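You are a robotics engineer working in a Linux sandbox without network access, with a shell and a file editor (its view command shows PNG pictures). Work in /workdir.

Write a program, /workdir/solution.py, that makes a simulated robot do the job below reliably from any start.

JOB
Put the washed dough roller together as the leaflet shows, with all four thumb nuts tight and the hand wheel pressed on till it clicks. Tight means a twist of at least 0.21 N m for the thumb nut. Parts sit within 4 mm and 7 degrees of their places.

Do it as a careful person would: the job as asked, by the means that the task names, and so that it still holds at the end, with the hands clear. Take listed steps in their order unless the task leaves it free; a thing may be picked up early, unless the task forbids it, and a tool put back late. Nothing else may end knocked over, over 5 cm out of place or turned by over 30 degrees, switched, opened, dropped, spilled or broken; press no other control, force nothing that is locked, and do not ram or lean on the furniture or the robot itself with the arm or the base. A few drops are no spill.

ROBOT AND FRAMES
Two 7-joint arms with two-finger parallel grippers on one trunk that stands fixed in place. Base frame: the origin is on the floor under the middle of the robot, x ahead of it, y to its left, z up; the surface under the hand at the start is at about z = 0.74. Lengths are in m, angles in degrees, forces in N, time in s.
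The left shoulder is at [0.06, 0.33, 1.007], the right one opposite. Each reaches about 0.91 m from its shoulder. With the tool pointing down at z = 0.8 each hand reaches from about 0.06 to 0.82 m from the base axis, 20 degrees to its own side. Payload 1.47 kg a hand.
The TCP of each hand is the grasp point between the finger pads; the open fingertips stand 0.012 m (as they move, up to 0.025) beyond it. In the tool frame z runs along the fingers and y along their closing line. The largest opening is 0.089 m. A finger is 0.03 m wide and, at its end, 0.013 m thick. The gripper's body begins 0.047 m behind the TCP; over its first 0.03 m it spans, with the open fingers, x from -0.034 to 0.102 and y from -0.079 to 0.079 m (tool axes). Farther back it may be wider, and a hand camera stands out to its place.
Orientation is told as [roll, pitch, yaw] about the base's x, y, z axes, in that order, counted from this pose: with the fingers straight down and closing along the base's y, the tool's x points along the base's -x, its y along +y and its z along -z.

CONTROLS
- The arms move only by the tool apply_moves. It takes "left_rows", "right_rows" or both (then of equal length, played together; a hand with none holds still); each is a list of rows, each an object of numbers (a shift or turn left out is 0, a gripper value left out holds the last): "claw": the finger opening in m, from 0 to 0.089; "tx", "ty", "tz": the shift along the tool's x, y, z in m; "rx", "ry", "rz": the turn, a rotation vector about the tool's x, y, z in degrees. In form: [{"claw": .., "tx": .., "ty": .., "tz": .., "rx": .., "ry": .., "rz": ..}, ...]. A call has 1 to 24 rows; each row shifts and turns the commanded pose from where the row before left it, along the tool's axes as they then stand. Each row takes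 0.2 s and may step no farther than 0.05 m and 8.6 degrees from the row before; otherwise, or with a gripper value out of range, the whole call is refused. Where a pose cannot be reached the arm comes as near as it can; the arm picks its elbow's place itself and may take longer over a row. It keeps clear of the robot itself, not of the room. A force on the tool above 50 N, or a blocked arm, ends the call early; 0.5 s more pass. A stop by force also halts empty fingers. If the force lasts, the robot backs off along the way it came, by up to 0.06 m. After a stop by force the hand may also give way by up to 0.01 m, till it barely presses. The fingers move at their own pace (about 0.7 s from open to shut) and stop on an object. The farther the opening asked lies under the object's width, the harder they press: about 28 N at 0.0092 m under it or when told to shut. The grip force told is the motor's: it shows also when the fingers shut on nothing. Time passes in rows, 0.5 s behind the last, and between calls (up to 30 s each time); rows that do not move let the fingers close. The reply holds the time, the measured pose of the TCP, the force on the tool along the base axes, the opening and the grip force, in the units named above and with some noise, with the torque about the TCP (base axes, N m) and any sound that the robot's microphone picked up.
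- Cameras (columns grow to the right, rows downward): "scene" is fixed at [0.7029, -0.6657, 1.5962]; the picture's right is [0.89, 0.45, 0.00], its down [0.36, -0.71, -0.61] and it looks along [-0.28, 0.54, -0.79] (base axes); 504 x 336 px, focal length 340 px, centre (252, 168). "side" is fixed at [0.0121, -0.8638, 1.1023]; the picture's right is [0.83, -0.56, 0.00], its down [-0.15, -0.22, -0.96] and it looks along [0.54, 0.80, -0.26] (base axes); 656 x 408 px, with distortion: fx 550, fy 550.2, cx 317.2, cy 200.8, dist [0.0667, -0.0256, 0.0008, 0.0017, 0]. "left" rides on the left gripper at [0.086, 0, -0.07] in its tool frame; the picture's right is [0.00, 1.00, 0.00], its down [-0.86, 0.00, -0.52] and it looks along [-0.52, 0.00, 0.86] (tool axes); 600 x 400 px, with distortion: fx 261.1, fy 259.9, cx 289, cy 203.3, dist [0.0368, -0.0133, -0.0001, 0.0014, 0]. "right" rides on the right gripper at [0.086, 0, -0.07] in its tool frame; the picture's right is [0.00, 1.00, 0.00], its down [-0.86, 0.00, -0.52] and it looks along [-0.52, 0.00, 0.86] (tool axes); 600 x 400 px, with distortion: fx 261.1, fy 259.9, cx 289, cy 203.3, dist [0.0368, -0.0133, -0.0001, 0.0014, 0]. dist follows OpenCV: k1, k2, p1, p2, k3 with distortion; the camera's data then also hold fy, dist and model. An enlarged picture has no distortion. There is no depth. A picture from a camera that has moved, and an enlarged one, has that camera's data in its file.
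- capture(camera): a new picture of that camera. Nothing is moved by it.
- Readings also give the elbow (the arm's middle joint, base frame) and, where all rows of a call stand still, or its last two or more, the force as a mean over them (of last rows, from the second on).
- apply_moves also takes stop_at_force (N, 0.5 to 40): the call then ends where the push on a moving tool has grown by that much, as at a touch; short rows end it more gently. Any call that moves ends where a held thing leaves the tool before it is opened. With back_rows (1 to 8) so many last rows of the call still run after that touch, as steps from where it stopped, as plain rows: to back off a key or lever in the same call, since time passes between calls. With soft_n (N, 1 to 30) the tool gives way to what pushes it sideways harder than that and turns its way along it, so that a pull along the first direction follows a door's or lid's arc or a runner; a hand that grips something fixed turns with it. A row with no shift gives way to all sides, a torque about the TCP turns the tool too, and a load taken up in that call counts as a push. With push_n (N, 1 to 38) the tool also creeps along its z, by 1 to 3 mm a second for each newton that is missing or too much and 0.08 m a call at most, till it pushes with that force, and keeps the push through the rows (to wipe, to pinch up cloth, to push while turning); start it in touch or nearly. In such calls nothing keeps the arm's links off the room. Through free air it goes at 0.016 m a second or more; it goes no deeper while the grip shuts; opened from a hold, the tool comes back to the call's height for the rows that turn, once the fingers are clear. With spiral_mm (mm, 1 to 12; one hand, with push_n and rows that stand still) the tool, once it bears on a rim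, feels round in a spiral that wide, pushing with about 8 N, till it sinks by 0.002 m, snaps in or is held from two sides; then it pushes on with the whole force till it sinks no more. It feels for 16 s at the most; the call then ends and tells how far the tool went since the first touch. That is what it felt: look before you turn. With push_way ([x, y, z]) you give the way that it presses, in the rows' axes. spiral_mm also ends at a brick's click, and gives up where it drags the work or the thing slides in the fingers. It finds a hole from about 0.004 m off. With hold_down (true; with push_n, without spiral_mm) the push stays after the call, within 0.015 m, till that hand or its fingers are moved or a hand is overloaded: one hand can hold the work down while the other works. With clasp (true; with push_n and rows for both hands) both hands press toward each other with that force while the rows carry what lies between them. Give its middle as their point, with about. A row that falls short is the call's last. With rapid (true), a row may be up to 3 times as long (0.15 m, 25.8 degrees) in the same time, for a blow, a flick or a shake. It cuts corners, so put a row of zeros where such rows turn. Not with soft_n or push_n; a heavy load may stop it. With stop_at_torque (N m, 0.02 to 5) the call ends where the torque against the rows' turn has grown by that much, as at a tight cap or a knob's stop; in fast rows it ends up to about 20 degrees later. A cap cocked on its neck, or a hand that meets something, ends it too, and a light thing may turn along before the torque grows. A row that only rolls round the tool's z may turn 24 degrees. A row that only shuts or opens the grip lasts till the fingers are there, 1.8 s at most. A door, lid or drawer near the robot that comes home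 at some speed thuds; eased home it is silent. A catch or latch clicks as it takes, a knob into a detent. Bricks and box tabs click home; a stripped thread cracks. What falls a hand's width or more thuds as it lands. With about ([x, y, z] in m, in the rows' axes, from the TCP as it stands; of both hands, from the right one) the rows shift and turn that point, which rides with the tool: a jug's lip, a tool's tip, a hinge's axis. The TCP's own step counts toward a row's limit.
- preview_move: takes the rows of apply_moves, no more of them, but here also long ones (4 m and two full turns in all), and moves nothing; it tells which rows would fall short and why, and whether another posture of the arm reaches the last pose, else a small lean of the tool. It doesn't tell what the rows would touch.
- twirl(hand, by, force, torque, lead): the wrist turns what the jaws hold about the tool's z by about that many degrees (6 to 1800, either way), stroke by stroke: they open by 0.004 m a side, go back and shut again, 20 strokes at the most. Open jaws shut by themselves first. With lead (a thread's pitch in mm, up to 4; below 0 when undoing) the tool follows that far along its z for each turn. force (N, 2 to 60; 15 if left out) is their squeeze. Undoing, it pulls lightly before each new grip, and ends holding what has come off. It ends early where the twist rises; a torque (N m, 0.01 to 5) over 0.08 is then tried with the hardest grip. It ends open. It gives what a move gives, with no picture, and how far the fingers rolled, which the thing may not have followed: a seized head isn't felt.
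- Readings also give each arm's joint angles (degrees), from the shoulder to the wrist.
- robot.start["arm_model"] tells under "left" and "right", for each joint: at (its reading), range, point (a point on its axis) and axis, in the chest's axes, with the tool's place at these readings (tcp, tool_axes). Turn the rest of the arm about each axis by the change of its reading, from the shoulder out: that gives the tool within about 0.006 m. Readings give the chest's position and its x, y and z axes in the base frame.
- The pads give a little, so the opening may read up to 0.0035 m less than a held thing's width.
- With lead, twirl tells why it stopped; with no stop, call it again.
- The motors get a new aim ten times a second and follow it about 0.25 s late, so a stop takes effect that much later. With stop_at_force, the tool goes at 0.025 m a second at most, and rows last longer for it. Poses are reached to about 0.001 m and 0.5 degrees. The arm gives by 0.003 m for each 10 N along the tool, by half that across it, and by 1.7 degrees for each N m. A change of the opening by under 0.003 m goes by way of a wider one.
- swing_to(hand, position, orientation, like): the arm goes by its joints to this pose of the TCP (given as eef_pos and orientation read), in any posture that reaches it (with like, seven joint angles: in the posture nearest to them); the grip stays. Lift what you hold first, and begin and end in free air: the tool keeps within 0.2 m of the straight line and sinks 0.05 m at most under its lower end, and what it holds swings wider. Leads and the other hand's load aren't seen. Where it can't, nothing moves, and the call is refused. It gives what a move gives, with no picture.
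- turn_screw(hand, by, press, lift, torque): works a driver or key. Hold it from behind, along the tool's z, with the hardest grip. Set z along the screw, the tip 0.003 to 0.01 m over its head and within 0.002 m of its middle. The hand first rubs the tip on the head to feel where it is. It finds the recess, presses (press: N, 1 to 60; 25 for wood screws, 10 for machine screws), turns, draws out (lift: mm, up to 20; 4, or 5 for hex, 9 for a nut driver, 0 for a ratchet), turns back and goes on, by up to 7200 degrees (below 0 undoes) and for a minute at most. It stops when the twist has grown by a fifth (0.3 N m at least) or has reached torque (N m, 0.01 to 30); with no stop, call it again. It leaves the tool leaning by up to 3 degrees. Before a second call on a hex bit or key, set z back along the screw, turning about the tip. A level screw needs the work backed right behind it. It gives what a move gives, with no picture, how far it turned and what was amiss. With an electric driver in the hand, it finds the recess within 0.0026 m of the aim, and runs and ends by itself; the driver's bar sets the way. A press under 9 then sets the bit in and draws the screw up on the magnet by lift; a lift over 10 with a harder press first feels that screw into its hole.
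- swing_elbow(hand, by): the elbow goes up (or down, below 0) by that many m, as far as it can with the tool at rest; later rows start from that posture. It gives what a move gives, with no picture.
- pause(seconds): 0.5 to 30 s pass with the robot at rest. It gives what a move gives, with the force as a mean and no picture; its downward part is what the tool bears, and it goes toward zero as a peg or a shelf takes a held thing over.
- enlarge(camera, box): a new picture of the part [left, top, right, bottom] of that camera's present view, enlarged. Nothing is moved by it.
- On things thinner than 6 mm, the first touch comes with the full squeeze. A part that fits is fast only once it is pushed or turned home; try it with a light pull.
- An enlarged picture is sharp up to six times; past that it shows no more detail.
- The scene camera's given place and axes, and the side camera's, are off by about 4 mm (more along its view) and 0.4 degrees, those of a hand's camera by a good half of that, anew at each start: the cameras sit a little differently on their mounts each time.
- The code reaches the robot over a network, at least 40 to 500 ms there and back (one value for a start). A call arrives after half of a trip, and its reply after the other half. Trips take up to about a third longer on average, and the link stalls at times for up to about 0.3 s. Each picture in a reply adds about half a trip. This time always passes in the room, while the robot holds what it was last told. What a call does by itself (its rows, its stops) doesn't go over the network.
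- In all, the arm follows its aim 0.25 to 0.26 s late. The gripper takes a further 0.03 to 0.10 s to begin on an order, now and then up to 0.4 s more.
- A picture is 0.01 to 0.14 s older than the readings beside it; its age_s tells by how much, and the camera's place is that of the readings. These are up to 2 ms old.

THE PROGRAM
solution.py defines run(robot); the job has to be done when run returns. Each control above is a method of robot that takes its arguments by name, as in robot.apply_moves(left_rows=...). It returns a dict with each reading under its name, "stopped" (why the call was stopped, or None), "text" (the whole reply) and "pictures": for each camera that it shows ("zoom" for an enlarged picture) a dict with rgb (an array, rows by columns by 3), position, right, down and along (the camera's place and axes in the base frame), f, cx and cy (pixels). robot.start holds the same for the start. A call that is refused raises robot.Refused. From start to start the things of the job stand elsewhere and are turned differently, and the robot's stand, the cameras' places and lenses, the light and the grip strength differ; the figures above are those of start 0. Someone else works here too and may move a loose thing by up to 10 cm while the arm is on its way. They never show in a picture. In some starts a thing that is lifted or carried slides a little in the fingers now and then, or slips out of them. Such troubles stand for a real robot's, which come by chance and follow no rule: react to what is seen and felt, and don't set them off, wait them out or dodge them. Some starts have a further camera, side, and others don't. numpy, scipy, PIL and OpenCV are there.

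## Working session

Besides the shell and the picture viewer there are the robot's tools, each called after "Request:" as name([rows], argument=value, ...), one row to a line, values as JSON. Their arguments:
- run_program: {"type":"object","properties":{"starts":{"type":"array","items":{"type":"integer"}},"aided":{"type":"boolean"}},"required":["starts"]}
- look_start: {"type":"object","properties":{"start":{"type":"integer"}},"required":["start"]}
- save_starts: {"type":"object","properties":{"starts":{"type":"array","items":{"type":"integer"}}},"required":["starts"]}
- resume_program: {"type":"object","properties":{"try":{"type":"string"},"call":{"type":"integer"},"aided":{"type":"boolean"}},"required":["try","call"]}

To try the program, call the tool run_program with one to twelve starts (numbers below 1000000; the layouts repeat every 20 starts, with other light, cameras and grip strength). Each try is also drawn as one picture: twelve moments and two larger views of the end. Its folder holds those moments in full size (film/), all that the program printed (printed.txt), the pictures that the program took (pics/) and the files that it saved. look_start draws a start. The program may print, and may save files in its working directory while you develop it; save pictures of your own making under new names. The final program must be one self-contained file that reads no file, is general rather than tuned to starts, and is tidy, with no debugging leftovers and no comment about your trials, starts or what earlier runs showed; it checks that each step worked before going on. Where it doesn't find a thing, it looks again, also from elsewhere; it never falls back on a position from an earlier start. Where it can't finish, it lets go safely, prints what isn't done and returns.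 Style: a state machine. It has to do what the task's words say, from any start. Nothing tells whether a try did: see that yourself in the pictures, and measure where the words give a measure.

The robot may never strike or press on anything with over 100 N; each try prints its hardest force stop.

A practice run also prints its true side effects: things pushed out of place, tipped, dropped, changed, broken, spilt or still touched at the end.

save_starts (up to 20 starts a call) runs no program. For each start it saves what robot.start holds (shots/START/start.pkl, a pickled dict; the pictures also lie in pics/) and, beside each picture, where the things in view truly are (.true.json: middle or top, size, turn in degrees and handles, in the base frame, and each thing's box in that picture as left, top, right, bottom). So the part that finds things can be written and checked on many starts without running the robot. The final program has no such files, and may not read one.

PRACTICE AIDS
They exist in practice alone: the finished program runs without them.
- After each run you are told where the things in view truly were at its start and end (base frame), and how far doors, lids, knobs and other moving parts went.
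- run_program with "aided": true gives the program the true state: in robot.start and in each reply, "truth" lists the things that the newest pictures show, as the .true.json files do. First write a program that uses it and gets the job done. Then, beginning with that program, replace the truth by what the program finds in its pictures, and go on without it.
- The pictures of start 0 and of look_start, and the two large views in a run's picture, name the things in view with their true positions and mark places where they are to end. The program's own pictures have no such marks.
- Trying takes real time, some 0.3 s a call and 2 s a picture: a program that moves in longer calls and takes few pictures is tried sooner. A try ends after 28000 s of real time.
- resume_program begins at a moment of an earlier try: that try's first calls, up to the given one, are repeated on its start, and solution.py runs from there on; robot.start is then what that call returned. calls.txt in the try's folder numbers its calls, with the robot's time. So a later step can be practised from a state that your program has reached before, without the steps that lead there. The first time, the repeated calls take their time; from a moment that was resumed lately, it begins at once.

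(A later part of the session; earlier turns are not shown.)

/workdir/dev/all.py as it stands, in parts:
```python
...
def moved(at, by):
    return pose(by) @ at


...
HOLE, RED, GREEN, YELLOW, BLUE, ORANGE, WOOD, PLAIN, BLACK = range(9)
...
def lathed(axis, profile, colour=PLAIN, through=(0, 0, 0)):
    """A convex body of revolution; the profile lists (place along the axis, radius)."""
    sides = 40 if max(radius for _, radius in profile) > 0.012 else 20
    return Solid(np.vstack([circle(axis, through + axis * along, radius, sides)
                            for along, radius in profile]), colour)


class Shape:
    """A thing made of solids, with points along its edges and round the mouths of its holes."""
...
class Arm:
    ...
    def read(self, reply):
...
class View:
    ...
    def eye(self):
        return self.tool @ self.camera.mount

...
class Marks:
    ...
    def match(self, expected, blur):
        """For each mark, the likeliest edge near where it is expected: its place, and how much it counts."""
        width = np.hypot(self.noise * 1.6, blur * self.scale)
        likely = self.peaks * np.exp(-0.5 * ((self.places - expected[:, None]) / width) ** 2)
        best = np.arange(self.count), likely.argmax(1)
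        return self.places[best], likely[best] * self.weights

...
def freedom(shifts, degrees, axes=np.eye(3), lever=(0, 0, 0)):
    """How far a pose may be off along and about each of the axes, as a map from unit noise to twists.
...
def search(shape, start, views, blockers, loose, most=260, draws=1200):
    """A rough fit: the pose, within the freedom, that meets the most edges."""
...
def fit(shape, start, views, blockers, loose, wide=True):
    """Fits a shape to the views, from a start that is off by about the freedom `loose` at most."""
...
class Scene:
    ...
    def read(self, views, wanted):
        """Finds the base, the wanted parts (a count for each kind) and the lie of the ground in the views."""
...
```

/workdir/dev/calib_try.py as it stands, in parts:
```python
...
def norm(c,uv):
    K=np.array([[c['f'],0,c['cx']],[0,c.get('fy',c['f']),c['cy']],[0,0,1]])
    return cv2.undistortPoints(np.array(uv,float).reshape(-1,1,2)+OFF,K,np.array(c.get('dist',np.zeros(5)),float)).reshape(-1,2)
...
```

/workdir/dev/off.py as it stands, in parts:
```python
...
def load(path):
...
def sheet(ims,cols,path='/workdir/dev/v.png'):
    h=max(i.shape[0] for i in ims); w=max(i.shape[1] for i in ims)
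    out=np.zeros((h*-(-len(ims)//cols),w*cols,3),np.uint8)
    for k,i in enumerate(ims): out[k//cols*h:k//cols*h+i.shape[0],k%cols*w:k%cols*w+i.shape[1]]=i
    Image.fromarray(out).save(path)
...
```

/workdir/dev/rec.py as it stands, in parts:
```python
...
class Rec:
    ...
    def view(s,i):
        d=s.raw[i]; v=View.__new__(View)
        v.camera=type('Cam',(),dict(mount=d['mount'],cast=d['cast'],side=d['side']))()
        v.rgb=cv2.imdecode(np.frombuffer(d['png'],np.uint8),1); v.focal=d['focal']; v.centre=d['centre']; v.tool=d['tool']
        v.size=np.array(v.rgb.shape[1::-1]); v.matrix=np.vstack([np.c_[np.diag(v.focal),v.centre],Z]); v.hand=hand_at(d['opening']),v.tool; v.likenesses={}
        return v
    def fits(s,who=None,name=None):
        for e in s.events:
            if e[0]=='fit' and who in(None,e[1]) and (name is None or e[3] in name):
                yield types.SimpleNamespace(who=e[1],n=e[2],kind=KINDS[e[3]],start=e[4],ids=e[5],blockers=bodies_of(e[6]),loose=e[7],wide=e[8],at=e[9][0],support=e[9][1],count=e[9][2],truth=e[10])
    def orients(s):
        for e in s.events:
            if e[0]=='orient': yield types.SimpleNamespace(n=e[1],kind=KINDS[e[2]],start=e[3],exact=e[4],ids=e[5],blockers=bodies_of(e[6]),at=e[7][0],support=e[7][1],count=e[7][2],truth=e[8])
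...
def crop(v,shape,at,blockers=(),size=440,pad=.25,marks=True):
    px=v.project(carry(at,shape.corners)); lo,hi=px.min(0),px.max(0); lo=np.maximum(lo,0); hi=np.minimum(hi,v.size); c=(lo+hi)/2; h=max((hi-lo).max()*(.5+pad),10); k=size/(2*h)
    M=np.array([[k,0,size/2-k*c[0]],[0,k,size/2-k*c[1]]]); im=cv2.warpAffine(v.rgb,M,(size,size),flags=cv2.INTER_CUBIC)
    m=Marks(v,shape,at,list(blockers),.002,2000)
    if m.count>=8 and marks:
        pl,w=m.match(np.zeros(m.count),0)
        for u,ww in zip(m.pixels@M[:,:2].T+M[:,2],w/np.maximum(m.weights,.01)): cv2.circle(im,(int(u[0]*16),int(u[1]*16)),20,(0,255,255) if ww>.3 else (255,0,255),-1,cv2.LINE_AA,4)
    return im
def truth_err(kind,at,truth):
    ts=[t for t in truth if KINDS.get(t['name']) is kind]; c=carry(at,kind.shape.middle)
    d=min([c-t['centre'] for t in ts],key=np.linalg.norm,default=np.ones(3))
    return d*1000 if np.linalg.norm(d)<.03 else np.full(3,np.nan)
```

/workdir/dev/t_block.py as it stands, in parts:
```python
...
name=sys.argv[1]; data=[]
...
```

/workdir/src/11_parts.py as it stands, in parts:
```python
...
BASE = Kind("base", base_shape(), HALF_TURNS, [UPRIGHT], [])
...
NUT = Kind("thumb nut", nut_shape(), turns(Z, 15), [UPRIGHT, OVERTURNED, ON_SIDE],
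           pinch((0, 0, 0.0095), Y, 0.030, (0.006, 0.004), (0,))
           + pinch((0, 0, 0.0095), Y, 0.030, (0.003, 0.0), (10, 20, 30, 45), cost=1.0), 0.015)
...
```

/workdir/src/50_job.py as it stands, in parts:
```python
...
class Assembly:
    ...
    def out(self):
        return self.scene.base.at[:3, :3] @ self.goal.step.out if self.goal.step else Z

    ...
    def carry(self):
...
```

```bash
cd /workdir && grep -h "thumb nut" runs/018_start19/log.txt | grep "fit \|orient\|plan " | head -12 | sed -e 's/  */ /g' | cut -c1-175; cat > dev/t1.py <<'E'
exec(open('/workdir/dev/rec.py').read())
R=Rec('018_start19'); ims=[]
for o in list(R.orients()):
    if o.kind is NUT:
        for i in o.ids: ims.append(crop(R.view(i),NUT.shape,o.at,size=300,pad=.4))
        break
fs=list(R.fits(None,['thumb nut']))
for f in fs[:1]+fs[2:4]+[f for f in fs if f.ids==[82]][:1]:
    ims.append(crop(R.view(f.ids[0]),NUT.shape,f.at,size=300,pad=.4))
sheet(ims,3)
E
python3 dev/t1.py
```

```text
 769.4 1253 #360 orient thumb nut v[72, 73] sup 0.56 n 174 d[-0.1 0.9 -1. ] z[-4.4 5.4 7.2] err [ 0.4 -0.3 -0.5] yaw -10.8 tilt 44.0/44 1.4s
 776.4 1265 #363 fit pick thumb nut v[74, 72, 73] sup 0.58 n 260 d[ 0. 0.1 -0.1] r[ 0.6 1.6 -1.4] err [ 0.5 -0.2 -0.6] yaw -12.4 tilt 44.6/44
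 776.4 1265 #363 fit pick thumb nut v[74] sup 0.68 n 87 d[ 0.2 -0.1 -0.7] r[ 0.6 0.2 -0.1] err [ 0.7 -0.3 -1.3] yaw -12.3 tilt 45.2/44
 795.3 1299 #372 fit measure thumb nut v[75] sup 0.63 n 71 d[-0.5 -0.9 -1.3] r[-1. 0.6 0. ] err [-1.5 -2.4 -1.6] yaw -27.6 tilt 1.1/2
 795.3 1299 #372 fit measure thumb nut v[75] sup 0.70 n 73 d[-2.5 -4. -3.1] r[-2.5 1.4 0. ] err [-3.5 -5.5 -3.4] yaw -27.6 tilt 2.7/2
 798.0 1306 #374 fit measure thumb nut v[76] sup 0.70 n 74 d[-0. -0.1 -0.1] r[ 0. -0.1 0. ] err [-3.6 -5.5 -3.2] yaw -28.1 tilt 0.0/2
 798.0 1306 #374 fit measure thumb nut v[76] sup 0.71 n 74 d[-0.1 -0.3 -0.2] r[-0.1 -0.2 -0. ] err [-3.7 -5.7 -3.3] yaw -28.1 tilt 0.2/2
 810.1 1336 #382 fit measure thumb nut v[77] sup 0.73 n 74 d[-0. -0.1 -0.1] r[-0. -0. -0.] err [-3.7 -5.6 -4.1] yaw -27.6 tilt 0.0/2
 810.1 1336 #382 fit measure thumb nut v[77] sup 0.73 n 74 d[-0.1 -0.2 -0.2] r[-0.2 -0.1 -0. ] err [-3.8 -5.8 -4.2] yaw -27.7 tilt 0.2/2
 819.3 1359 #388 fit measure thumb nut v[78] sup 0.72 n 74 d[-0.1 -0.1 -0. ] r[-0.2 0.1 -0. ] err [-3.1 -5.1 -3.3] yaw -28.1 tilt 0.2/2
 819.3 1359 #388 fit measure thumb nut v[78] sup 0.72 n 74 d[-0.1 -0.1 -0. ] r[-0.4 0.1 -0. ] err [-3.1 -5.1 -3.3] yaw -28.1 tilt 0.3/2
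 828.3 1382 #394 fit measure thumb nut v[79] sup 0.73 n 74 d[-0. -0. 0.] r[-0.1 0.1 -0. ] err [-3.8 -5.5 -3.9] yaw -28.2 tilt 0.3/2
```

View /workdir/dev/v.png

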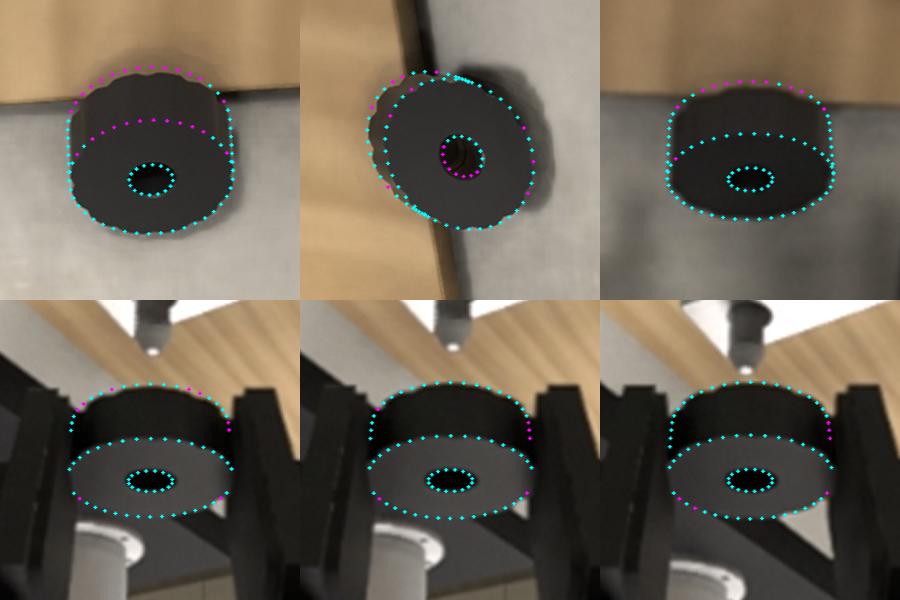

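```bash
cd /workdir && cat dev/t_block.py; cat > dev/t2.py <<'E'
exec(open('/workdir/dev/rec.py').read())
np.set_printoptions(precision=1)
for run in('017_start0','017_start11','018_start0','018_start4','018_start10','018_start19'):
    R=Rec(run); prev=None; out=[]
    for f in R.fits():
        if f.who=='measure' and prev=='pick' and f.kind is not BASE:
            e=-truth_err(f.kind,f.start,f.truth); T=R.raw[f.ids[0]]['tool']
            if not np.isnan(e[0]): out.append(f"{f.kind.name[:5]}{e@T[:3,:3]}".replace(' ',' ').replace('  ',' '))
        prev=f.who
    print(run,' '.join(out))
E
python3 dev/t2.py
```

```text
exec(open('/workdir/dev/rec.py').read())
def shp(p,height=.032,colour=YELLOW):
    p={k:v/1000 for k,v in p.items()}; half=p['half']
    core=[(x,j*y,k*z) for x in span(p['cx']) for j in SIGNS for k in SIGNS for y,z in((p['cy'],half-p['cz']),(p['cy']-p['cc'],half))]
    solids=[Solid(core,colour)]
    if p['cx']<p['fi']: solids.append(box(span(p['fi']),span(p['cy']),span(half-p['cz']-.001),colour))
    solids+=[Solid([(i*x,y,k*z) for y in span(p['fy']) for k in SIGNS for x,z in((p['fo'],p['fz']),(p['fo']-p['ft'],p['fz']),(p['fi'],p['fz']-p['fc']))],colour) for i in SIGNS]
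    return Shape(solids,spacing=.0015)
name=sys.argv[1]; data=[]
for run in sys.argv[2:]:
    r=Rec(run)
    for f in r.fits('pick',[name]):
        if len(f.ids)==3: data.append((f.at,[r.view(i) for i in f.ids]))
col=KINDS[name].shape.solids[0].colour
p=dict(half=16,cx=10.5,cy=8,cz=3,cc=2.5,fi=11,fo=14,ft=.8,fz=13,fc=3,fy=14)
if name=='top block': p.update(half=13,fz=10)
def score(p):
    s=shp(p,colour=col); return np.mean([fit(s,at,vs,[],freedom(.001,2),wide=False).support for at,vs in data])
best=score(p); print(len(data),best)
for step in(1,.5,.25):
    for k in p:
        for sg in(1,-1):
            while True:
                q=dict(p); q[k]+=sg*step
                if q[k]<=.1: break
                s=score(q)
                if s>best+.001: best,p=s,q
                else: break
    print(step,round(best,3),p)
s=shp(p,colour=col); sheet([crop(v,s,fit(s,at,vs,[],freedom(.001,2),wide=False).at) for at,vs in data[:2] for v in vs],3)
017_start0 side [ 0.3 0. -0.4] side [ 0. -0.1 0.2] steel[-1.1 -0.2 -0.2] gap b[-0.1 0.1 0.4] gap b[ 0.4 -0.2 -0.4] gap b[-0.2 0.5 -0.2]
017_start11 side [-0.2 -0.5 1.4] side [-0.3 -0. -1.2] steel[ 0.9 -0.6 -0.7] gap b[ 1.3 -0.3 0.4] gap b[ 0.5 -0.3 -0.5]
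018_start0 side [-0.5 0.4 0.2] side [ 0.9 0.4 -0.1] steel[-0.5 0.4 -1.1] gap b[-0.9 -0.  0.1] gap b[-0.1 -0.4 -0.1] feed [ 0.3 0.2 -0.1] feed [-0.1 -0.4 0.8] woode[ 0.2 0.5 -0.8] top b[-0.7 -0.3 -1.6] top b[ 0.1 -0.1 3.1] top b[ 1.1 -0.3 -0.9] top b[ 1.5 -0.7 -0.9] thumb[ 0.4 -0.2 -0.4] thumb[ 0.3 0.4 -0.9] hand [-0.6 -0.8 -0.9] hand [ 0.6 0.5 -0.5]
018_start4 side [ 1.  0.5 -0.3] side [0.6 0.1 0. ] steel[ 0.4 -0.1 -0.5] gap b[ 0.5 -0.  0. ] gap b[-0.2 -0.1 0.4] feed [ 0.7 0.1 -0.3] feed [ 0. -0.4 1.2] woode[ 0.5 -0.4 -1.2] top b[-0.8 -0.  1.2] top b[-0.8 -0.5 0.3] top b[ 0.4 -0.5 -0.4] top b[ 0.3 0.2 -0.9] thumb[ 0.3 0.6 -0.3] thumb[ 0.4 -0. -0.1] hand [ 0.4 -0.5 0.8]
018_start10 side [-0.1 -0.  0.2] side [-0.4 0.4 0.4] steel[-0.2 0.1 -0.1] gap b[ 0.2 0.7 -0.7] gap b[ 0.1 -0.  0.4] feed [0.2 0. 0.3] feed [ 1. -0.4 0.9] woode[-1.4 0.1 -0.6] top b[ 0.4 0.3 -0.5] top b[-1.  0.1 1.2] top b[ 0.2 -0. -0.5] top b[-1.5 0.4 0.7] thumb[-1.3 0. -0.5] thumb[ 0.3 0.2 -1. ] thumb[ 0.5 -0.  0.1] thumb[-0.3 -0.6 -0.4] thumb[ 0.3 -0.6 0. ]
018_start19 side [ 0.6 0.2 -0.7] side [ 0.9 -0.4 -0. ] steel[ 0.4 0.2 -0.8] gap b[0.6 0.5 0.7] gap b[ 0.1 0.2 -0. ] feed [ 0.3 -0.5 0.5] feed [1.3 0.3 0.4] woode[ 0.9 0.4 -1.4] top b[0.8 0.5 0.2] top b[ 0.1 -0.4 0.7] top b[ 0.9 -0. -1.2] top b[ 0.6 -0.3 -1.4] thumb[ 1.6 0. -0.9] thumb[-0.3 0.5 -0. ]
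```

```bash
cd /workdir && cat > dev/t_nut.py <<'E'
exec(open('/workdir/dev/rec.py').read())
def shp(p):
    p={k:v/1000 for k,v in p.items()}
    return Shape([lathed(Z, [(p['lo'], p['r']), (0.015, p['r'])], BLACK), lathed(Z, [(0, p['b']), (p['lo'], p['b'])], BLACK)],
                 [(Z, (0, 0, 0.015), p['h']), (-Z, (0, 0, 0), p['h'])])
data=[]; held=[]
for run in('018_start0','018_start4','018_start10','018_start19'):
    r=Rec(run); prev=None
    for f in r.fits(None,['thumb nut']):
        if f.who=='pick' and len(f.ids)==3: data.append((f.at,[r.view(i) for i in f.ids],f.blockers))
        if f.who=='measure' and prev=='pick':
            e=truth_err(NUT,f.start,f.truth)
            if not np.isnan(e[0]): held.append((moved(f.start,-e/1000),r.view(f.ids[0]),f.truth))
        prev=f.who
data=data[::2]
def score(p):
    s=shp(p); return np.mean([fit(s,at,vs,b,freedom(.001,2),wide=False).support for at,vs,b in data])
def bias(p):
    s=shp(p); o=[]
    for at,v,tr in held:
        f=fit(s,at,[v],[],freedom((.007,.0003,.007),(.5,10,.5),v.tool[:3,:3],at[:3,3]-carry(v.tool,.015*Z)))
        o.append(np.r_[(carry(f.at,s.middle)-carry(at,s.middle))@v.eye[:3,:3]*1000,f.support])
    print(np.array(o).T[1:])
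p=dict(lo=4,r=15,b=9,h=4); best=score(p); print(len(data),best); bias(p)
for step in(.5,.25,.125):
    for k in p:
        for sg in(1,-1):
            while True:
                q=dict(p); q[k]+=sg*step; s=score(q)
                if s>best+.001: best,p=s,q
                else: break
    print(step,round(best,3),p)
bias(p)
s=shp(p); sheet([crop(v,s,fit(s,at,vs,b,freedom(.001,2),wide=False).at,size=300) for at,vs,b in data[:3] for v in vs],3)
E
python3 dev/t_nut.py
```

```text
10 0.5743110772986568
[[ 1.31  0.84  1.26 -0.46  1.34  1.14  1.65  0.61  1.29  1.45  1.17]
 [ 3.76  4.34  3.99 -0.88  5.71  4.13  3.66  3.55  3.92  7.2   4.08]
 [ 0.66  0.66  0.57  0.54  0.62  0.65  0.64  0.64  0.62  0.7   0.69]]
0.5 0.64 {'lo': 5.5, 'r': 15, 'b': 9, 'h': 4.5}
0.25 0.641 {'lo': 5.5, 'r': 14.75, 'b': 9, 'h': 4.5}
0.125 0.65 {'lo': 5.125, 'r': 14.875, 'b': 9, 'h': 4.5}
[[ 0.56  0.07  0.49  0.27  0.2   0.04  0.75 -0.37  0.14  0.49  0.4 ]
 [ 1.66  1.93  1.48  0.85  1.96  0.75  0.88  0.41  0.08  3.48  1.75]
 [ 0.7   0.74  0.62  0.6   0.67  0.67  0.66  0.72  0.65  0.73  0.75]]
```

```bash
cd /workdir && for r in 018_start4 018_start0; do awk '/ CARRY hand wheel/{n=NR} {a[NR]=$0} END{for(i=n;i<=NR;i++)print a[i]}' runs/$r/log.txt | head -26 | sed -e 's/^ *[0-9.]* *[0-9]* //' -e 's/  */ /g' -e 's/ e\[[^]]*\]//' -e "s/{'stop_at_force': \([0-9]*\)}/sf\1/" -e 's/stopped in row.*asked/STOP/' -e 's/; the commanded.*//' | cut -c1-150; echo; done; cat dev/p5.py | head -30; ls start0/pics; python3 -c "
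import json;print(json.load(open('/workdir/shots/0/pics/000_scene.true.json'))[-4:])" | cut -c1-900
```

```text
#647 CARRY hand wheel
#648 r 11r p[ 416.5 -150.3 956.3] o[ -0.4 10.1 -86.6] F[-0.7 -0.1 -0.2] T[0.04, -0.02, 0.05] w52.2 
#649 fit measure hand wheel v[124] sup 0.67 n 195 d[-0.1 0. -0.4] r[-0.4 -0.1 -0.2] err [ 0.4 -0.4 0.3] yaw 16.3 tilt 0.5/90
#649 fit measure hand wheel v[124] sup 0.67 n 195 d[-0.2 0. -0.4] r[-0.4 -0.1 -0.4] err [ 0.4 -0.4 0.3] yaw 16.1 tilt 0.5/90
#649 fit measure base v[124] sup 0.65 n 51 d[-0.1 -0.6 -0. ] r[0. 0. 0.1] err [-0.3 -0.7 -0.5] yaw -0.3 tilt 0.0/0
#649 INSERT hand wheel
#650 r 19r sf5 p[ 419.1 -148.2 803.6] o[ 0.3 10.7 -85.8] F[-0.4 0.5 2.5] T[0.18, 0.0, 0.07] w52.2 
#651 r 3r p[ 417.9 -149. 804.7] o[ 0. 10.1 -86.4] F[ 0.3 -0. -0.5] T[0.01, -0.01, 0.01] w52.2 
#652 r 3r p[ 417.2 -146.8 805.8] o[ -0.2 10.5 -86. ] F[-0.1 -0.1 -0.4] T[-0.04, 0.02, -0.01] w52.2 
#653 r 3r p[ 418. -146.4 805.6] o[ -0.2 10.5 -86. ] F[ 0.1 0.4 -0.6] T[-0.04, -0.02, 0.01] w52.2 
#654 r 3r p[ 417.4 -146.8 805.3] o[ -0.1 10.2 -86.3] F[-0. 0. -0.2] T[0.02, -0.02, -0.01] w52.2 
#655 r 12r sf5 p[ 417. -128.3 805.2] o[ 0. 10.3 -86.3] F[-0.4 -1.2 2.9] T[0.03, 0.01, 0.03] w52.2 
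#655 PRESS hand wheel
#656 r 3r p[ 416.9 -127.1 805.2] o[ 0. 10.3 -86.3] F[ 0.3 -1.4 2.2] T[0.03, -0.01, -0.01] w52.2 
#657 r 3r p[ 416.6 -125.8 805.4] o[ 0. 10.3 -86.3] F[ 0.4 -1.6 2.7] T[0.01, 0.01, 0.01] w52.2 
#658 r 3r p[ 416.3 -125.5 805.5] o[ -0.1 10.2 -86.3] F[ 1. -2.5 1.2] T[-0.07, 0.0, 0.05] w52.2 
#659 r 3r p[ 416.1 -124.5 805.7] o[ 0.1 10.1 -86.1] F[ 1.2 -3.2 3. ] T[-0.11, -0.04, 0.09] w52.2 heard: snap KEY heard
#659 RELEASE hand wheel
#660 r 1r p[ 415.9 -124.5 805.6] o[ 0. 10.1 -86. ] F[ 0.2 -0.2 0.2] T[0.02, 0.08, -0.04] w60.6 
#661 r 6r p[ 415.3 -123.8 824.8] o[ 0.1 10.1 -86. ] F[ 0.1 -0.1 0.3] T[0.0, -0.02, -0.01] w60.6 
#662 r 6r p[ 415.1 -126.8 944.3] o[ 0.1 10.1 -86. ] F[-0.3 0.1 0.3] T[0.02, -0.03, 0.02] w60.6 
#662 CHECK hand wheel
#663 r 5r p[ 376.7 -180.8 1003.3] o[ -0.1 0.1 -68.6] F[-0.2 -0.4 0.2] T[-0.01, 0.01, -0.02] w60.6 
#665 r 7r p[ 516.4 -199.7 981.9] o[ -0.2 0.2 -108.5] F[ 0.7 0.1 -0.2] T[-0.02, 0.01, -0.01] w60.6 
#666 fit check hand wheel v[125, 126] sup 0.63 n 375 d[ 0.7 -2. 0.7] r[-0.1 -0.1 -0.1] err [0.2 0.7 0.3] yaw 0.6 tilt 0.1/90
#666 CHOOSE hand wheel

#794 CARRY hand wheel
#795 l 19r p[363.1 96. 954. ] o[ 0.3 10.1 95.8] F[-0.2 -0.2 -0.5] T[0.04, 0.01, -0.03] w51.6 hardest press of base, trunk or arm so far: 86 N stops so
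#796 fit measure hand wheel v[164] sup 0.68 n 191 d[ 0.2 -0.1 -0.1] r[ 0.1 0.2 -0.1] err [ 0.7 0.4 -0.7] yaw -1.3 tilt 15.4/90
#796 fit measure hand wheel v[164] sup 0.68 n 194 d[ 0.2 -0.1 -0.1] r[0. 0.6 0. ] err [ 0.6 0.4 -0.7] yaw -1.2 tilt 15.8/90
#796 fit measure base v[164] sup 0.41 n 50 d[2.2 0.2 0. ] r[0. 0. 0.5] err [ 0.8 -1.1 -0.6] yaw 1.1 tilt 0.0/0
#796 INSERT hand wheel
#797 l 18r sf5 p[363.2 92. 803.8] o[-0.2 10. 95.8] F[ 0.2 -0.2 -0.7] T[-0.01, -0.03, 0.0] w51.6 hardest press of base, trunk or arm so far: 86 N stops
#798 l 3r p[364.3 92.5 804.7] o[-0.2 10. 96.3] F[-0.4 -0.2 -0.1] T[0.02, -0.01, 0.02] w51.6 hardest press of base, trunk or arm so far: 86 N stops so 
#799 l 3r p[363.6 91.2 804.6] o[-0.2 10. 96.3] F[ 0. 0.1 -0.2] T[0.0, -0.03, -0.04] w51.6 hardest press of base, trunk or arm so far: 86 N stops so fa
#800 l 12r sf5 p[365.8 71.6 805.1] o[-0.2 9.9 95.8] F[1.1 1.5 0.4] T[0.02, -0.01, 0.05] w51.6 hardest press of base, trunk or arm so far: 86 N stops s
#800 PRESS hand wheel
#801 l 3r p[366.1 70.6 805.2] o[-0.2 9.9 95.7] F[ 2.2 1.8 -0.1] T[0.04, -0.04, -0.09] w51.6 heard: snap hardest press of base, trunk or arm so far: 86
#801 RELEASE hand wheel
#802 l 1r p[365.2 71. 805.2] o[ 0.1 10.6 95.8] F[0.6 0.4 0. ] T[-0.01, 0.01, 0.0] w61.0 hardest press of base, trunk or arm so far: 86 N stops so far:
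#803 l 6r p[365.1 71.1 825.2] o[ 0. 10.6 95.8] F[0.4 0. 0.2] T[-0.01, -0.03, -0.01] w61.0 hardest press of base, trunk or arm so far: 86 N stops so fa
#804 l 6r p[364.3 69.4 942.8] o[ 0.1 10.3 95.8] F[-0.5 -0.2 0.4] T[0.0, 0.03, -0.01] w61.0 hardest press of base, trunk or arm so far: 86 N stops so f
#804 CHECK hand wheel
#805 l 8r p[ 370.2 136.6 1005.1] o[ -0.2 0. 138.3] F[-0.4 -0.2 0.2] T[0.0, 0.01, -0.01] w61.0 hardest press of base, trunk or arm so far: 86 N stops s
#807 l 13r p[290.4 165.5 981.9] o[-0.3 0. 58.5] F[-0. 0.2 0.1] T[0.01, -0.01, 0.0] w61.0 hardest press of base, trunk or arm so far: 86 N stops so far
#808 fit check hand wheel v[165, 166] sup 0.55 n 386 d[0.1 3.8 0.4] r[ 0.8 -2.9 -0.6] err [-0.1 -0.2 -0.2] yaw 0.5 tilt 3.0/90
#809 l 22r p[309.3 165.6 960.4] o[ -0.1 -0.3 -141.9] F[ 0.2 -0. 0. ] T[0.0, 0.0, -0.01] w61.0 hardest press of base, trunk or arm so far: 86 N stops s
#811 l 7r p[396.4 176.3 958.7] o[ -0.1 0.3 178.5] F[ 0.3 -0.1 -0.2] T[-0.01, -0.02, -0.01] w61.0 hardest press of base, trunk or arm so far: 86 N stop
#812 fit check hand wheel v[165, 166, 167, 168] sup 0.51 n 759 d[0.2 3.6 0.5] r[ 0.5 -3.7 -0.8] err [-0. -0.3 -0.1] yaw 0.3 tilt 3.7/90
#812 TROUBLE check Trouble('the hand wheel is not in its seat')
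#812 RECOVER hand wheel
#813 l 6r p[ 396.9 176.4 1010.9] o[ -0.1 0.3 178.5] F[0.1 0. 0.3] T[-0.02, 0.0, 0.02] w61.0 hardest press of base, trunk or arm so far: 86 N stops so 



def show(tag, r): print(tag, {k: v for k, v in r.items() if k != 'pictures' and not k.startswith(('left_', 'right_', 'chest'))})
def rows_to(a, *goals):
    rows, last = [], a.now
    for t in goals:
        c = inverse(last) @ t
        rows.append(dict(zip(("tx", "ty", "tz", "rx", "ry", "rz"), np.r_[c[:3, 3], np.degrees(rotation_vector(c[:3, :3]))].tolist()))); last = t
    return rows
def run(robot):
    import os, time
    print(os.getcwd(), os.cpu_count(), cv2.getNumThreads())
    a = Arm(robot, 'left')
    for g in ([upright_tool((.5, .3, .95), 90), upright_tool((.5, .3, .8), 120)], [upright_tool((.5, .3, .95), 90), upright_tool((.85, .3, .8), 120)],
              [upright_tool((.5, .3, .95), -80)], [upright_tool((.5, .3, .95), 90), upright_tool((.4, .3, .85), 120) @ turn(Y, 60)],
              [upright_tool((.45, -.3, 1.02), 90)]):
        t = time.time()
        try: show('preview', robot.preview_move(left_rows=rows_to(a, *g)))
        except robot.Refused as e: print('refused', e)
        print(time.time() - t)
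    a.move(upright_tool((.5, .3, .95), 90)); show('move', a.reply)
    a.move(upright_tool((.85, .3, .95), 90)); show('far', a.reply); print(a.now[:3, 3])
    a.move(moved(a.now, (-.1, 0, 0))); show('back', a.reply); print(a.now[:3, 3])
    r = robot.enlarge(camera='left', box=[200, 100, 320, 180]); print(r['pictures']['zoom']['rgb'].shape, {k: v for k, v in r['pictures']['zoom'].items() if k != 'rgb'})
    r = robot.enlarge(camera='left', box=[200, 100, 300, 200]); print(r['pictures']['zoom']['rgb'].shape)
    a.read(robot.pause(seconds=1)); print(a.reply['text'])
    t = time.time(); c = time.process_time(); x = np.random.rand(600, 600)
    for i in range(200): np.exp(x)
    print(time.time() - t, time.process_time() - c)
000_left.json
000_left.png
000_right.json
000_right.png
000_scene.json
000_scene.png
000_side.json
000_side.pngTraceback (most recent call last):
  File "<string>", line 2, in <module>
    import json;print(json.load(open('/workdir/shots/0/pics/000_scene.true.json'))[-4:])
                      ~~~~~~~~~~~~~~~~~~~~~~~~~~~~~~~~~~~~~~~~~~~~~~~~~~~~~~~~~~~~^^^^^
KeyError: slice(-4, None, None)
```

```bash
cd /workdir && python3 -c "
import json;d=json.load(open('/workdir/shots/0/pics/000_scene.true.json'));print(d.keys())
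for k,v in d.items():
    if isinstance(v,list): print(k,len(v),v[0],[x for x in v if 'wheel' in str(x)])
    else: print(k,str(v)[:600])" | cut -c1-1200; cat dev/p4.py | tail -22 | cut -c1-170
```

```text
dict_keys(['time_s', 'things'])
time_s 0.0
things 16 {'name': 'roller base', 'centre': [0.379, -0.058, 0.821], 'size': [0.22, 0.14, 0.162], 'yaw': 95.0, 'tilt': 0, 'foot_top_z': [0.74, 0.902], 'box': [218, 104, 280, 194]} [{'name': 'hand wheel', 'centre': [0.561, -0.412, 0.775], 'size': [0.052, 0.052, 0.052], 'yaw': 178.0, 'tilt': 90, 'foot_top_z': [0.748, 0.801], 'box': [237, 268, 259, 288]}]
            if k==0: print(e)
            a.play([{'claw':.037}]+[{'rz':-24}]*11)
        print('   back',a.reply['time_s'],a.roll,a.now[:3,3])
    a.fingers(0)
    for k in range(14):
        a.play([{'rz':3},{'tx':0},{'tx':0}]); print(k,a.roll,a.torque,a.force,tr(a,kind,goal[:3,3]))
        if abs(a.torque[2])>.36: break
    a.fingers(.04); say(a,'open'); print(tr(a,kind,goal[:3,3]))
    a.move(moved(a.now,(0,0,.05)))
    i=14
    kind,at,goal,above=JOB[i]
    a,g,pk,pl=plan_step(arms,i)
    T=pk[1]
    a.move(high(T,z),moved(T,(0,0,.05)),claw=pk[2]); robot.capture(camera='right')
    a.move(T,step=.01,stop_at_force=6); a.settle(T,.001); say(a,'at pick'); a.fingers(0); say(a,'closed')
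    ax=B[:3,0]; T=pl[1]; pre=moved(T,.03*ax)
    a.move(high(a.now,z),high(pre,z),pre); a.settle(pre); say(a,'before'); print(tr(a,kind,goal[:3,3]),tr(a,'steel roller',goal[:3,3]))
    robot.capture(camera='right'); robot.capture(camera='side')
    for k in range(14):
        a.move(moved(pre,-(.010+.003*k)*ax),step=.003); print(k,round((a.now[:3,3]-T[:3,3])@ax*1000,1),a.force,a.torque,tr(a,kind,goal[:3,3]),tr(a,'steel roller',goal[:3,
        if np.linalg.norm(a.force)>25 or 'click' in a.reply['text']: break
    robot.capture(camera='right'); robot.capture(camera='side')
```

View /workdir/runs/018_start4/film.png

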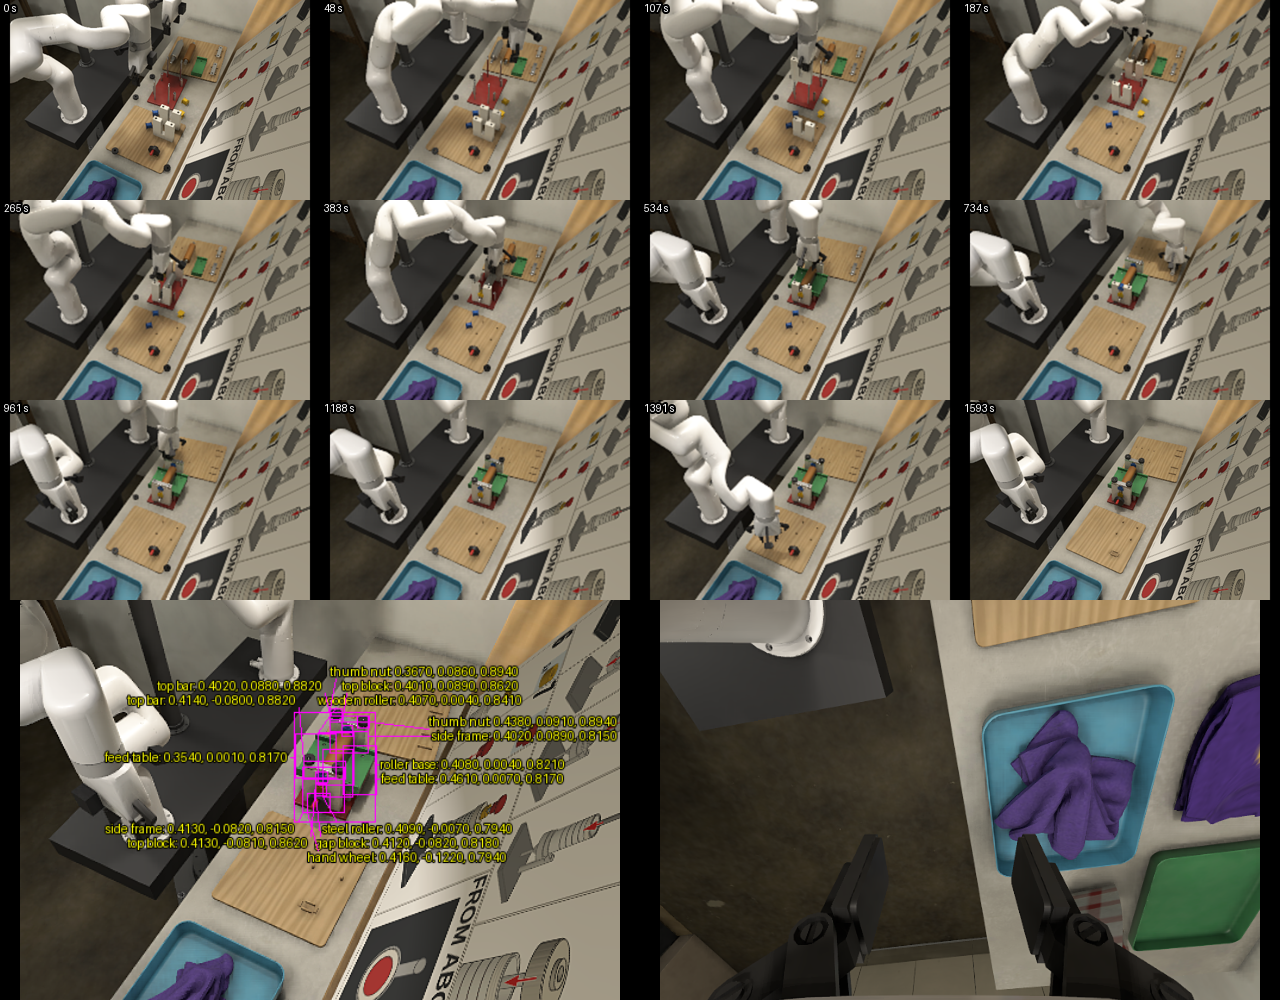

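```bash
cd /workdir && grep -l "before" runs/01[4-6]*/printed.txt; grep -A16 "^before" runs/016_start0/printed.txt | cut -c1-210 | tail -18; grep -A8 "^def tr" dev/p2.py dev/proto_lib.py | cut -c1-200 | head -12
```

```text
runs/015_start0/printed.txt
dev/proto_lib.py:def tr(a,name,near):
dev/proto_lib.py-    ts=[t for t in a.reply['truth'] if t['name']==name]
dev/proto_lib.py-    if not ts: return None
dev/proto_lib.py-    t=min(ts,key=lambda t:np.linalg.norm(np.array(t['centre'])-near))
dev/proto_lib.py-    return t['centre'],t['yaw'],t['tilt']
```

```bash
cd /workdir && grep -A16 "^before" runs/015_start0/printed.txt | cut -c1-230 | tail -18; grep -n "heard\|snap" runs/015_start0/printed.txt runs/015_start0/calls.txt | cut -c1-200 | head
```

```text
before: t=645.8 pos=[ 0.3915 -0.2082  0.8061] F=[ 0.5 -0.2 -0.7] T=[ 0.   -0.02 -0.03] w=0.0515 ff=26.5 stop= | []
([0.392, -0.212, 0.794], 11.0, 91) ([0.381, -0.067, 0.794], -175.0, 90)
0 20.1 [ 0.3  0.4 -0.2] [-0.01  0.02 -0.01] ([0.391, -0.203, 0.794], 9.0, 90) ([0.381, -0.067, 0.794], -175.0, 90) ([0.379, -0.058, 0.821], 95.0, 0) right joints allow a turn about the tool's z of: [260.0, -150.0]
1 17.5 [0.6 0.7 0.4] [0.02 0.02 0.01] ([0.391, -0.2, 0.794], 9.0, 90) ([0.381, -0.067, 0.794], -175.0, 90) ([0.379, -0.058, 0.821], 95.0, 0) right joints allow a turn about the tool's z of: [260.0, -150.0]
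2 13.8 [-0.4 -0.2 -0.5] [-0.03 -0.02  0.  ] ([0.391, -0.197, 0.794], 9.0, 90) ([0.381, -0.067, 0.794], -175.0, 90) ([0.379, -0.058, 0.821], 95.0, 0) right joints allow a turn about the tool's z of: [260.0, -150.0]
3 10.9 [ 0.  -0.4 -1.1] [-0.03  0.03  0.  ] ([0.389, -0.194, 0.794], 14.0, 91) ([0.38, -0.066, 0.794], -176.0, 90) ([0.379, -0.058, 0.821], 95.0, 0) right joints allow a turn about the tool's z of: [260.0, -150.0]
4 7.5 [-0.4  1.4 -2.5] [-0.03  0.   -0.02] ([0.391, -0.191, 0.795], 7.0, 90) ([0.381, -0.066, 0.794], -174.0, 90) ([0.379, -0.058, 0.821], 95.0, 0) right joints allow a turn about the tool's z of: [250.0, -150.0]
5 5.1 [-0.2 -0.6 -2.1] [-0.07  0.03 -0.01] ([0.389, -0.188, 0.794], 11.0, 91) ([0.38, -0.066, 0.794], -175.0, 90) ([0.379, -0.058, 0.821], 95.0, 0) right joints allow a turn about the tool's z of: [250.0, -150.0]
6 3.0 [-0.1 -0.4 -2.4] [-0.06  0.03 -0.02] ([0.389, -0.186, 0.795], 10.0, 90) ([0.38, -0.066, 0.794], -175.0, 90) ([0.379, -0.058, 0.821], 95.0, 0) right joints allow a turn about the tool's z of: [250.0, -150.0]
7 -1.4 [ 0.2 -0.9 -2.8] [-0.07  0.   -0.01] ([0.389, -0.181, 0.794], 9.0, 90) ([0.38, -0.066, 0.794], -175.0, 90) ([0.379, -0.058, 0.821], 95.0, 0) right joints allow a turn about the tool's z of: [250.0, -150.0]
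8 -2.6 [ 1.  -5.8 -4.1] [-0.03  0.09  0.08] ([0.389, -0.18, 0.794], 4.0, 90) ([0.38, -0.066, 0.794], -175.0, 90) ([0.379, -0.058, 0.821], 95.0, 0) right joints allow a turn about the tool's z of: [250.0, -150.0] / heard: snap
9 -2.7 [  0.7 -14.9  -1.5] [0.12 0.1  0.14] ([0.389, -0.18, 0.794], 4.0, 90) ([0.38, -0.066, 0.794], -175.0, 90) ([0.379, -0.058, 0.821], 95.0, 0) right joints allow a turn about the tool's z of: [250.0, -150.0]
10 -5.8 [  0.8 -23.   -0.9] [-0.04 -0.09 -0.09] ([0.39, -0.178, 0.794], 3.0, 90) ([0.38, -0.063, 0.794], -175.0, 90) ([0.379, -0.055, 0.821], 95.0, 0) right joints allow a turn about the tool's z of: [250.0, -150.0]
11 -13.6 [  3.4 -21.8  -1. ] [-0.11 -0.03 -0.28] ([0.389, -0.17, 0.794], 3.0, 90) ([0.38, -0.056, 0.794], -175.0, 90) ([0.379, -0.048, 0.821], 95.0, 0) right joints allow a turn about the tool's z of: [250.0, -150.0]
12 -16.4 [  4.5 -22.3  -1.9] [-0.24 -0.03 -0.27] ([0.389, -0.168, 0.795], 2.0, 90) ([0.379, -0.053, 0.794], -174.0, 90) ([0.379, -0.045, 0.821], 96.0, 0) right joints allow a turn about the tool's z of: [250.0, -150.0]
13 -19.7 [  4.6 -19.4  -2.4] [-0.18 -0.03 -0.28] ([0.388, -0.164, 0.795], 2.0, 90) ([0.378, -0.05, 0.794], -174.0, 90) ([0.378, -0.042, 0.821], 95.0, 0) right joints allow a turn about the tool's z of: [250.0, -150.0]
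runs/015_start0/printed.txt:55:8 -2.6 [ 1.  -5.8 -4.1] [-0.03  0.09  0.08] ([0.389, -0.18, 0.794], 4.0, 90) ([0.38, -0.066, 0.794], -175.0, 90) ([0.379, -0.058, 0.821], 95.0, 0) right joints allow a t
```

```bash
cd /workdir && cat > dev/brief.py <<'E'
"""one line per run: per part the number of insert tries, max force, check support/offset; troubles"""
import sys,re,numpy as np
for run in sys.argv[1:]:
    out=[]; st=None; cur=None
    for l in open(f'/workdir/runs/{run}/log.txt'):
        m=re.match(r'\s*([\d.]+)\s+(\d+) #(\d+) ([A-Z_]{4,}) (.*)',l)
        if m:
            if m[4]=='TROUBLE': out.append(f"!#{m[3]}:{m[5].replace('Trouble','').replace('the ','')[:70]}"); continue
            st=m[4]
            if st=='INSERT': cur=[''.join(w[0] for w in m[5].split())+m[5][-1],1,0]; out.append(cur)
            if st=='SET_DOWN': out.append('down')
            if st=='SURVEY' and out: out.append('S')
        elif st=='INSERT':
            if 'fit measure base' in l: cur[1]+=1
            f=re.search(r' F\[([^]]*)\]',l)
            if f: cur[2]=max(cur[2],np.linalg.norm([float(x) for x in f[1].split()]))
        elif st=='CHECK' and 'fit check' in l and cur:
            d=[float(x) for x in re.search(r' d\[([^]]*)\]',l)[1].split()]; cur.append(f"{float(re.search(r'sup ([0-9.]+)',l)[1]):.1f}/{np.linalg.norm(d):.1f}")
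        if 'thud' in l: out.append('THUD')
        if 'REFUSED' in l: out.append('REF')
        if 'leant' in l: out.append('LEANT')
    print(run,' '.join(o if isinstance(o,str) else f"{o[0]}{'*%d'%o[1] if o[1]>1 else ''}{'(%.0fN)'%o[2] if o[2]>9 else ''}:{','.join(o[3:])}" for o in out))
E
python3 dev/brief.py 018_start4 018_start10 | cut -c1-900; python3 dev/brief.py 018_start0 018_start19 | cut -c1-330; grep -h "fit measure base" runs/018_*/log.txt | sed -e 's/.*sup/sup/' -e 's/ r\[.*err/ e/' -e 's/tilt.*//' -e 's/  */ /g' | awk 'NR%3==0' | head -32 | paste - - | cut -c1-150
```

```text
018_start4 sfe:0.8/1.1 sfe:0.8/1.6 srr:0.7/1.0 gbk:0.7/1.1 down gbk:0.7/1.4 fte:0.8/1.4 fte:0.7/1.2 wrr:0.5/0.9 tbk:0.7/1.6 tbk:0.7/2.3 tbr:0.7/0.7 !#323:pick Dropped('top bar has left fingers') S tbr:0.7/1.1 tnt:0.6/0.1 tnt:0.6/1.6 tnt:0.6/1.1 !#554:pick ('fingers did not close on thumb nut as they should') S tnt:0.6/0.9 hwl:0.6/2.2
018_start10 sfe:0.8/1.2 sfe:0.7/0.9 srr:0.7/1.4 down down gbk:0.7/1.7 down gbk:0.7/0.8 fte:0.8/2.0 fte:0.8/1.9 wrr:0.6/0.8 down tbk:0.7/1.6 down tbk:0.7/2.9 tbr:0.8/1.6 tbr:0.7/0.7 tnt:0.6/0.4 tnt: !#488:tighten ('right hand did not get there (out of reach)') S tnt*2:0.5/2.9 tnt*9(16N): !#644:insert ('thumb nut met something on way to its seat') down S tnt*3(16N): !#704:insert ('thumb nut met something on way to its seat') down S LEANT LEANT LEANT LEANT LEANT LEANT tnt: !#752:insert ('thumb nut met something on way to its seat') down LEANT LEANT LEANT LEANT LEANT LEANT LEANT LEANT S LEANT LEANT LEANT LEANT !#767:survey ('right hand did not get there (stopped in row 5 (left hand): a LEANT S LEANT LEANT LEANT LEANT LEANT LEANT LEANT !#780:survey ('left hand did not get there (stopped in row 3 (left hand): ar LEANT S LEANT !#782:survey ('left hand did not get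 there (stopped in row 2 (left h
018_start0 sfe:0.8/1.1 sfe:0.8/0.8 srr:0.6/1.0 gbk:0.7/1.1 gbk:0.7/0.6 fte:0.8/1.6 fte:0.8/1.1 wrr:0.6/1.2 tbk:0.7/0.9 tbk:0.7/1.4 tbr:0.8/1.6 tbr*2:0.8/0.9 LEANT LEANT LEANT LEANT LEANT LEANT LEANT LEANT LEANT LEANT tnt:0.5/0.5 LEANT LEANT LEANT LEANT LEANT LEANT LEANT LEANT LEANT LEANT LEANT LEANT LEANT LEANT LEANT LEANT tnt:0
018_start19 sfe*2:0.8/1.1 sfe:0.8/1.2 srr:0.7/1.1 gbk:0.7/0.5 gbk:0.7/0.4 fte:0.8/1.8 fte:0.8/1.4 wrr:0.6/1.1 tbk:0.7/1.7 tbk:0.7/1.2 tbr*4:0.7/1.0 tbr:0.8/1.6 tnt*7: THUD !#422:tighten ('nut is not on its rod') S tnt*7: THUD !#507:tighten ('nut is not on its rod') S tnt:0.6/0.4 tnt:0.6/1.3 !#651:choose ('there is no good look a
sup 0.60 n 96 d[-0.2 0. -0. ] e [-0.2 0.2 -0.4] yaw -0.5 	sup 0.40 n 91 d[-1.6 -0.6 -0. ] e [-1.5 -0.5 -0.5] yaw -0.4 
sup 0.67 n 53 d[ 0.5 -0.2 -0. ] e [ 0.4 0.2 -0.6] yaw -0.2 	sup 0.72 n 41 d[ 0.1 -0.6 -0. ] e [-0.2 -0.4 -0.7] yaw -0.4 
sup 0.48 n 57 d[-0.2 -0.1 0. ] e [-0. -0.3 -0.7] yaw -0.3 	sup 0.36 n 42 d[0. 0.2 0. ] e [-2.4 2.1 -0.7] yaw -0.2 
sup 0.62 n 104 d[-0.3 0.2 0. ] e [-0.2 -0. -0.3] yaw 0.3 	sup 0.52 n 141 d[-0.2 -0.3 0. ] e [-0.3 -0.3 -0.3] yaw 0.4 
sup 0.57 n 45 d[ 1.4 0.4 -0. ] e [-0.2 -0.2 -0.3] yaw 0.4 	sup 0.62 n 45 d[-0.2 0.2 -0. ] e [-0.4 -0.2 -0.4] yaw 0.5 
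sup 0.63 n 50 d[-0.3 -0.2 0. ] e [-0.3 -0.7 -0.4] yaw 0.3 	sup 0.42 n 35 d[-1.8 0.1 0. ] e [-3.4 -0.6 -0.4] yaw 0.8 
sup 0.38 n 51 d[0.6 0.2 0. ] e [-1.2 -2. -0.4] yaw -0.5 	sup 0.53 n 49 d[ 0.1 -0.1 -0. ] e [-0.1 -0.8 -0.5] yaw 0.2 
sup 0.61 n 51 d[ 0. -0.1 -0. ] e [-0.3 -0.7 -0.5] yaw 0.3 	sup 0.47 n 50 d[ 0.3 0.2 -0. ] e [-0.2 -0.8 -0.5] yaw 0.2 
sup 0.64 n 194 d[ 0.1 -0.1 0. ] e [ 0. -0.3 -0.3] yaw 0.0 	sup 0.62 n 89 d[-0. -0.2 -0. ] e [-0.1 -0.4 -0.3] yaw -0.2 
sup 0.44 n 94 d[-1.4 0.1 0. ] e [-1.7 -0.7 -0.3] yaw 0.1 	sup 0.63 n 54 d[-1. -0.1 -0. ] e [-0.5 -0.4 -0.4] yaw -0.1 
sup 0.68 n 43 d[-0.1 0.2 0. ] e [ 0.1 -0.7 -0.3] yaw 0.1 	sup 0.63 n 41 d[-0.6 -0.1 -0. ] e [-0.2 -0.6 -0.4] yaw -0.1 
sup 0.63 n 51 d[-0. 0. -0.] e [-0.1 -0.5 -0.4] yaw 0.0 	sup 0.63 n 48 d[-0.2 0.2 0. ] e [-0.1 -0.4 -0.4] yaw 0.1 
sup 0.64 n 44 d[-0. -0.2 -0. ] e [ 0.1 -0.5 -0.5] yaw -0.2 	sup 0.65 n 50 d[-0.1 -0.1 -0. ] e [-0. -0.5 -0.5] yaw 0.1 
sup 0.65 n 53 d[ 0.1 -0.1 -0. ] e [ 0. -0.4 -0.5] yaw -0.1 	sup 0.63 n 191 d[-0.3 0.3 -0. ] e [-0.3 -0. -0.3] yaw -0.4 
sup 0.59 n 141 d[-0.2 0.6 -0. ] e [-0.1 -0.4 -0.3] yaw -0.4 	sup 0.66 n 34 d[1.2 0.8 0. ] e [-0.3 -0.2 -0.4] yaw -0.5 
sup 0.56 n 54 d[ 0.5 0.3 -0. ] e [ 0.4 -0.5 -0.4] yaw -0.4 	sup 0.74 n 37 d[0.1 0.3 0. ] e [ 0.1 -0.1 -0.4] yaw -0.4 
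```

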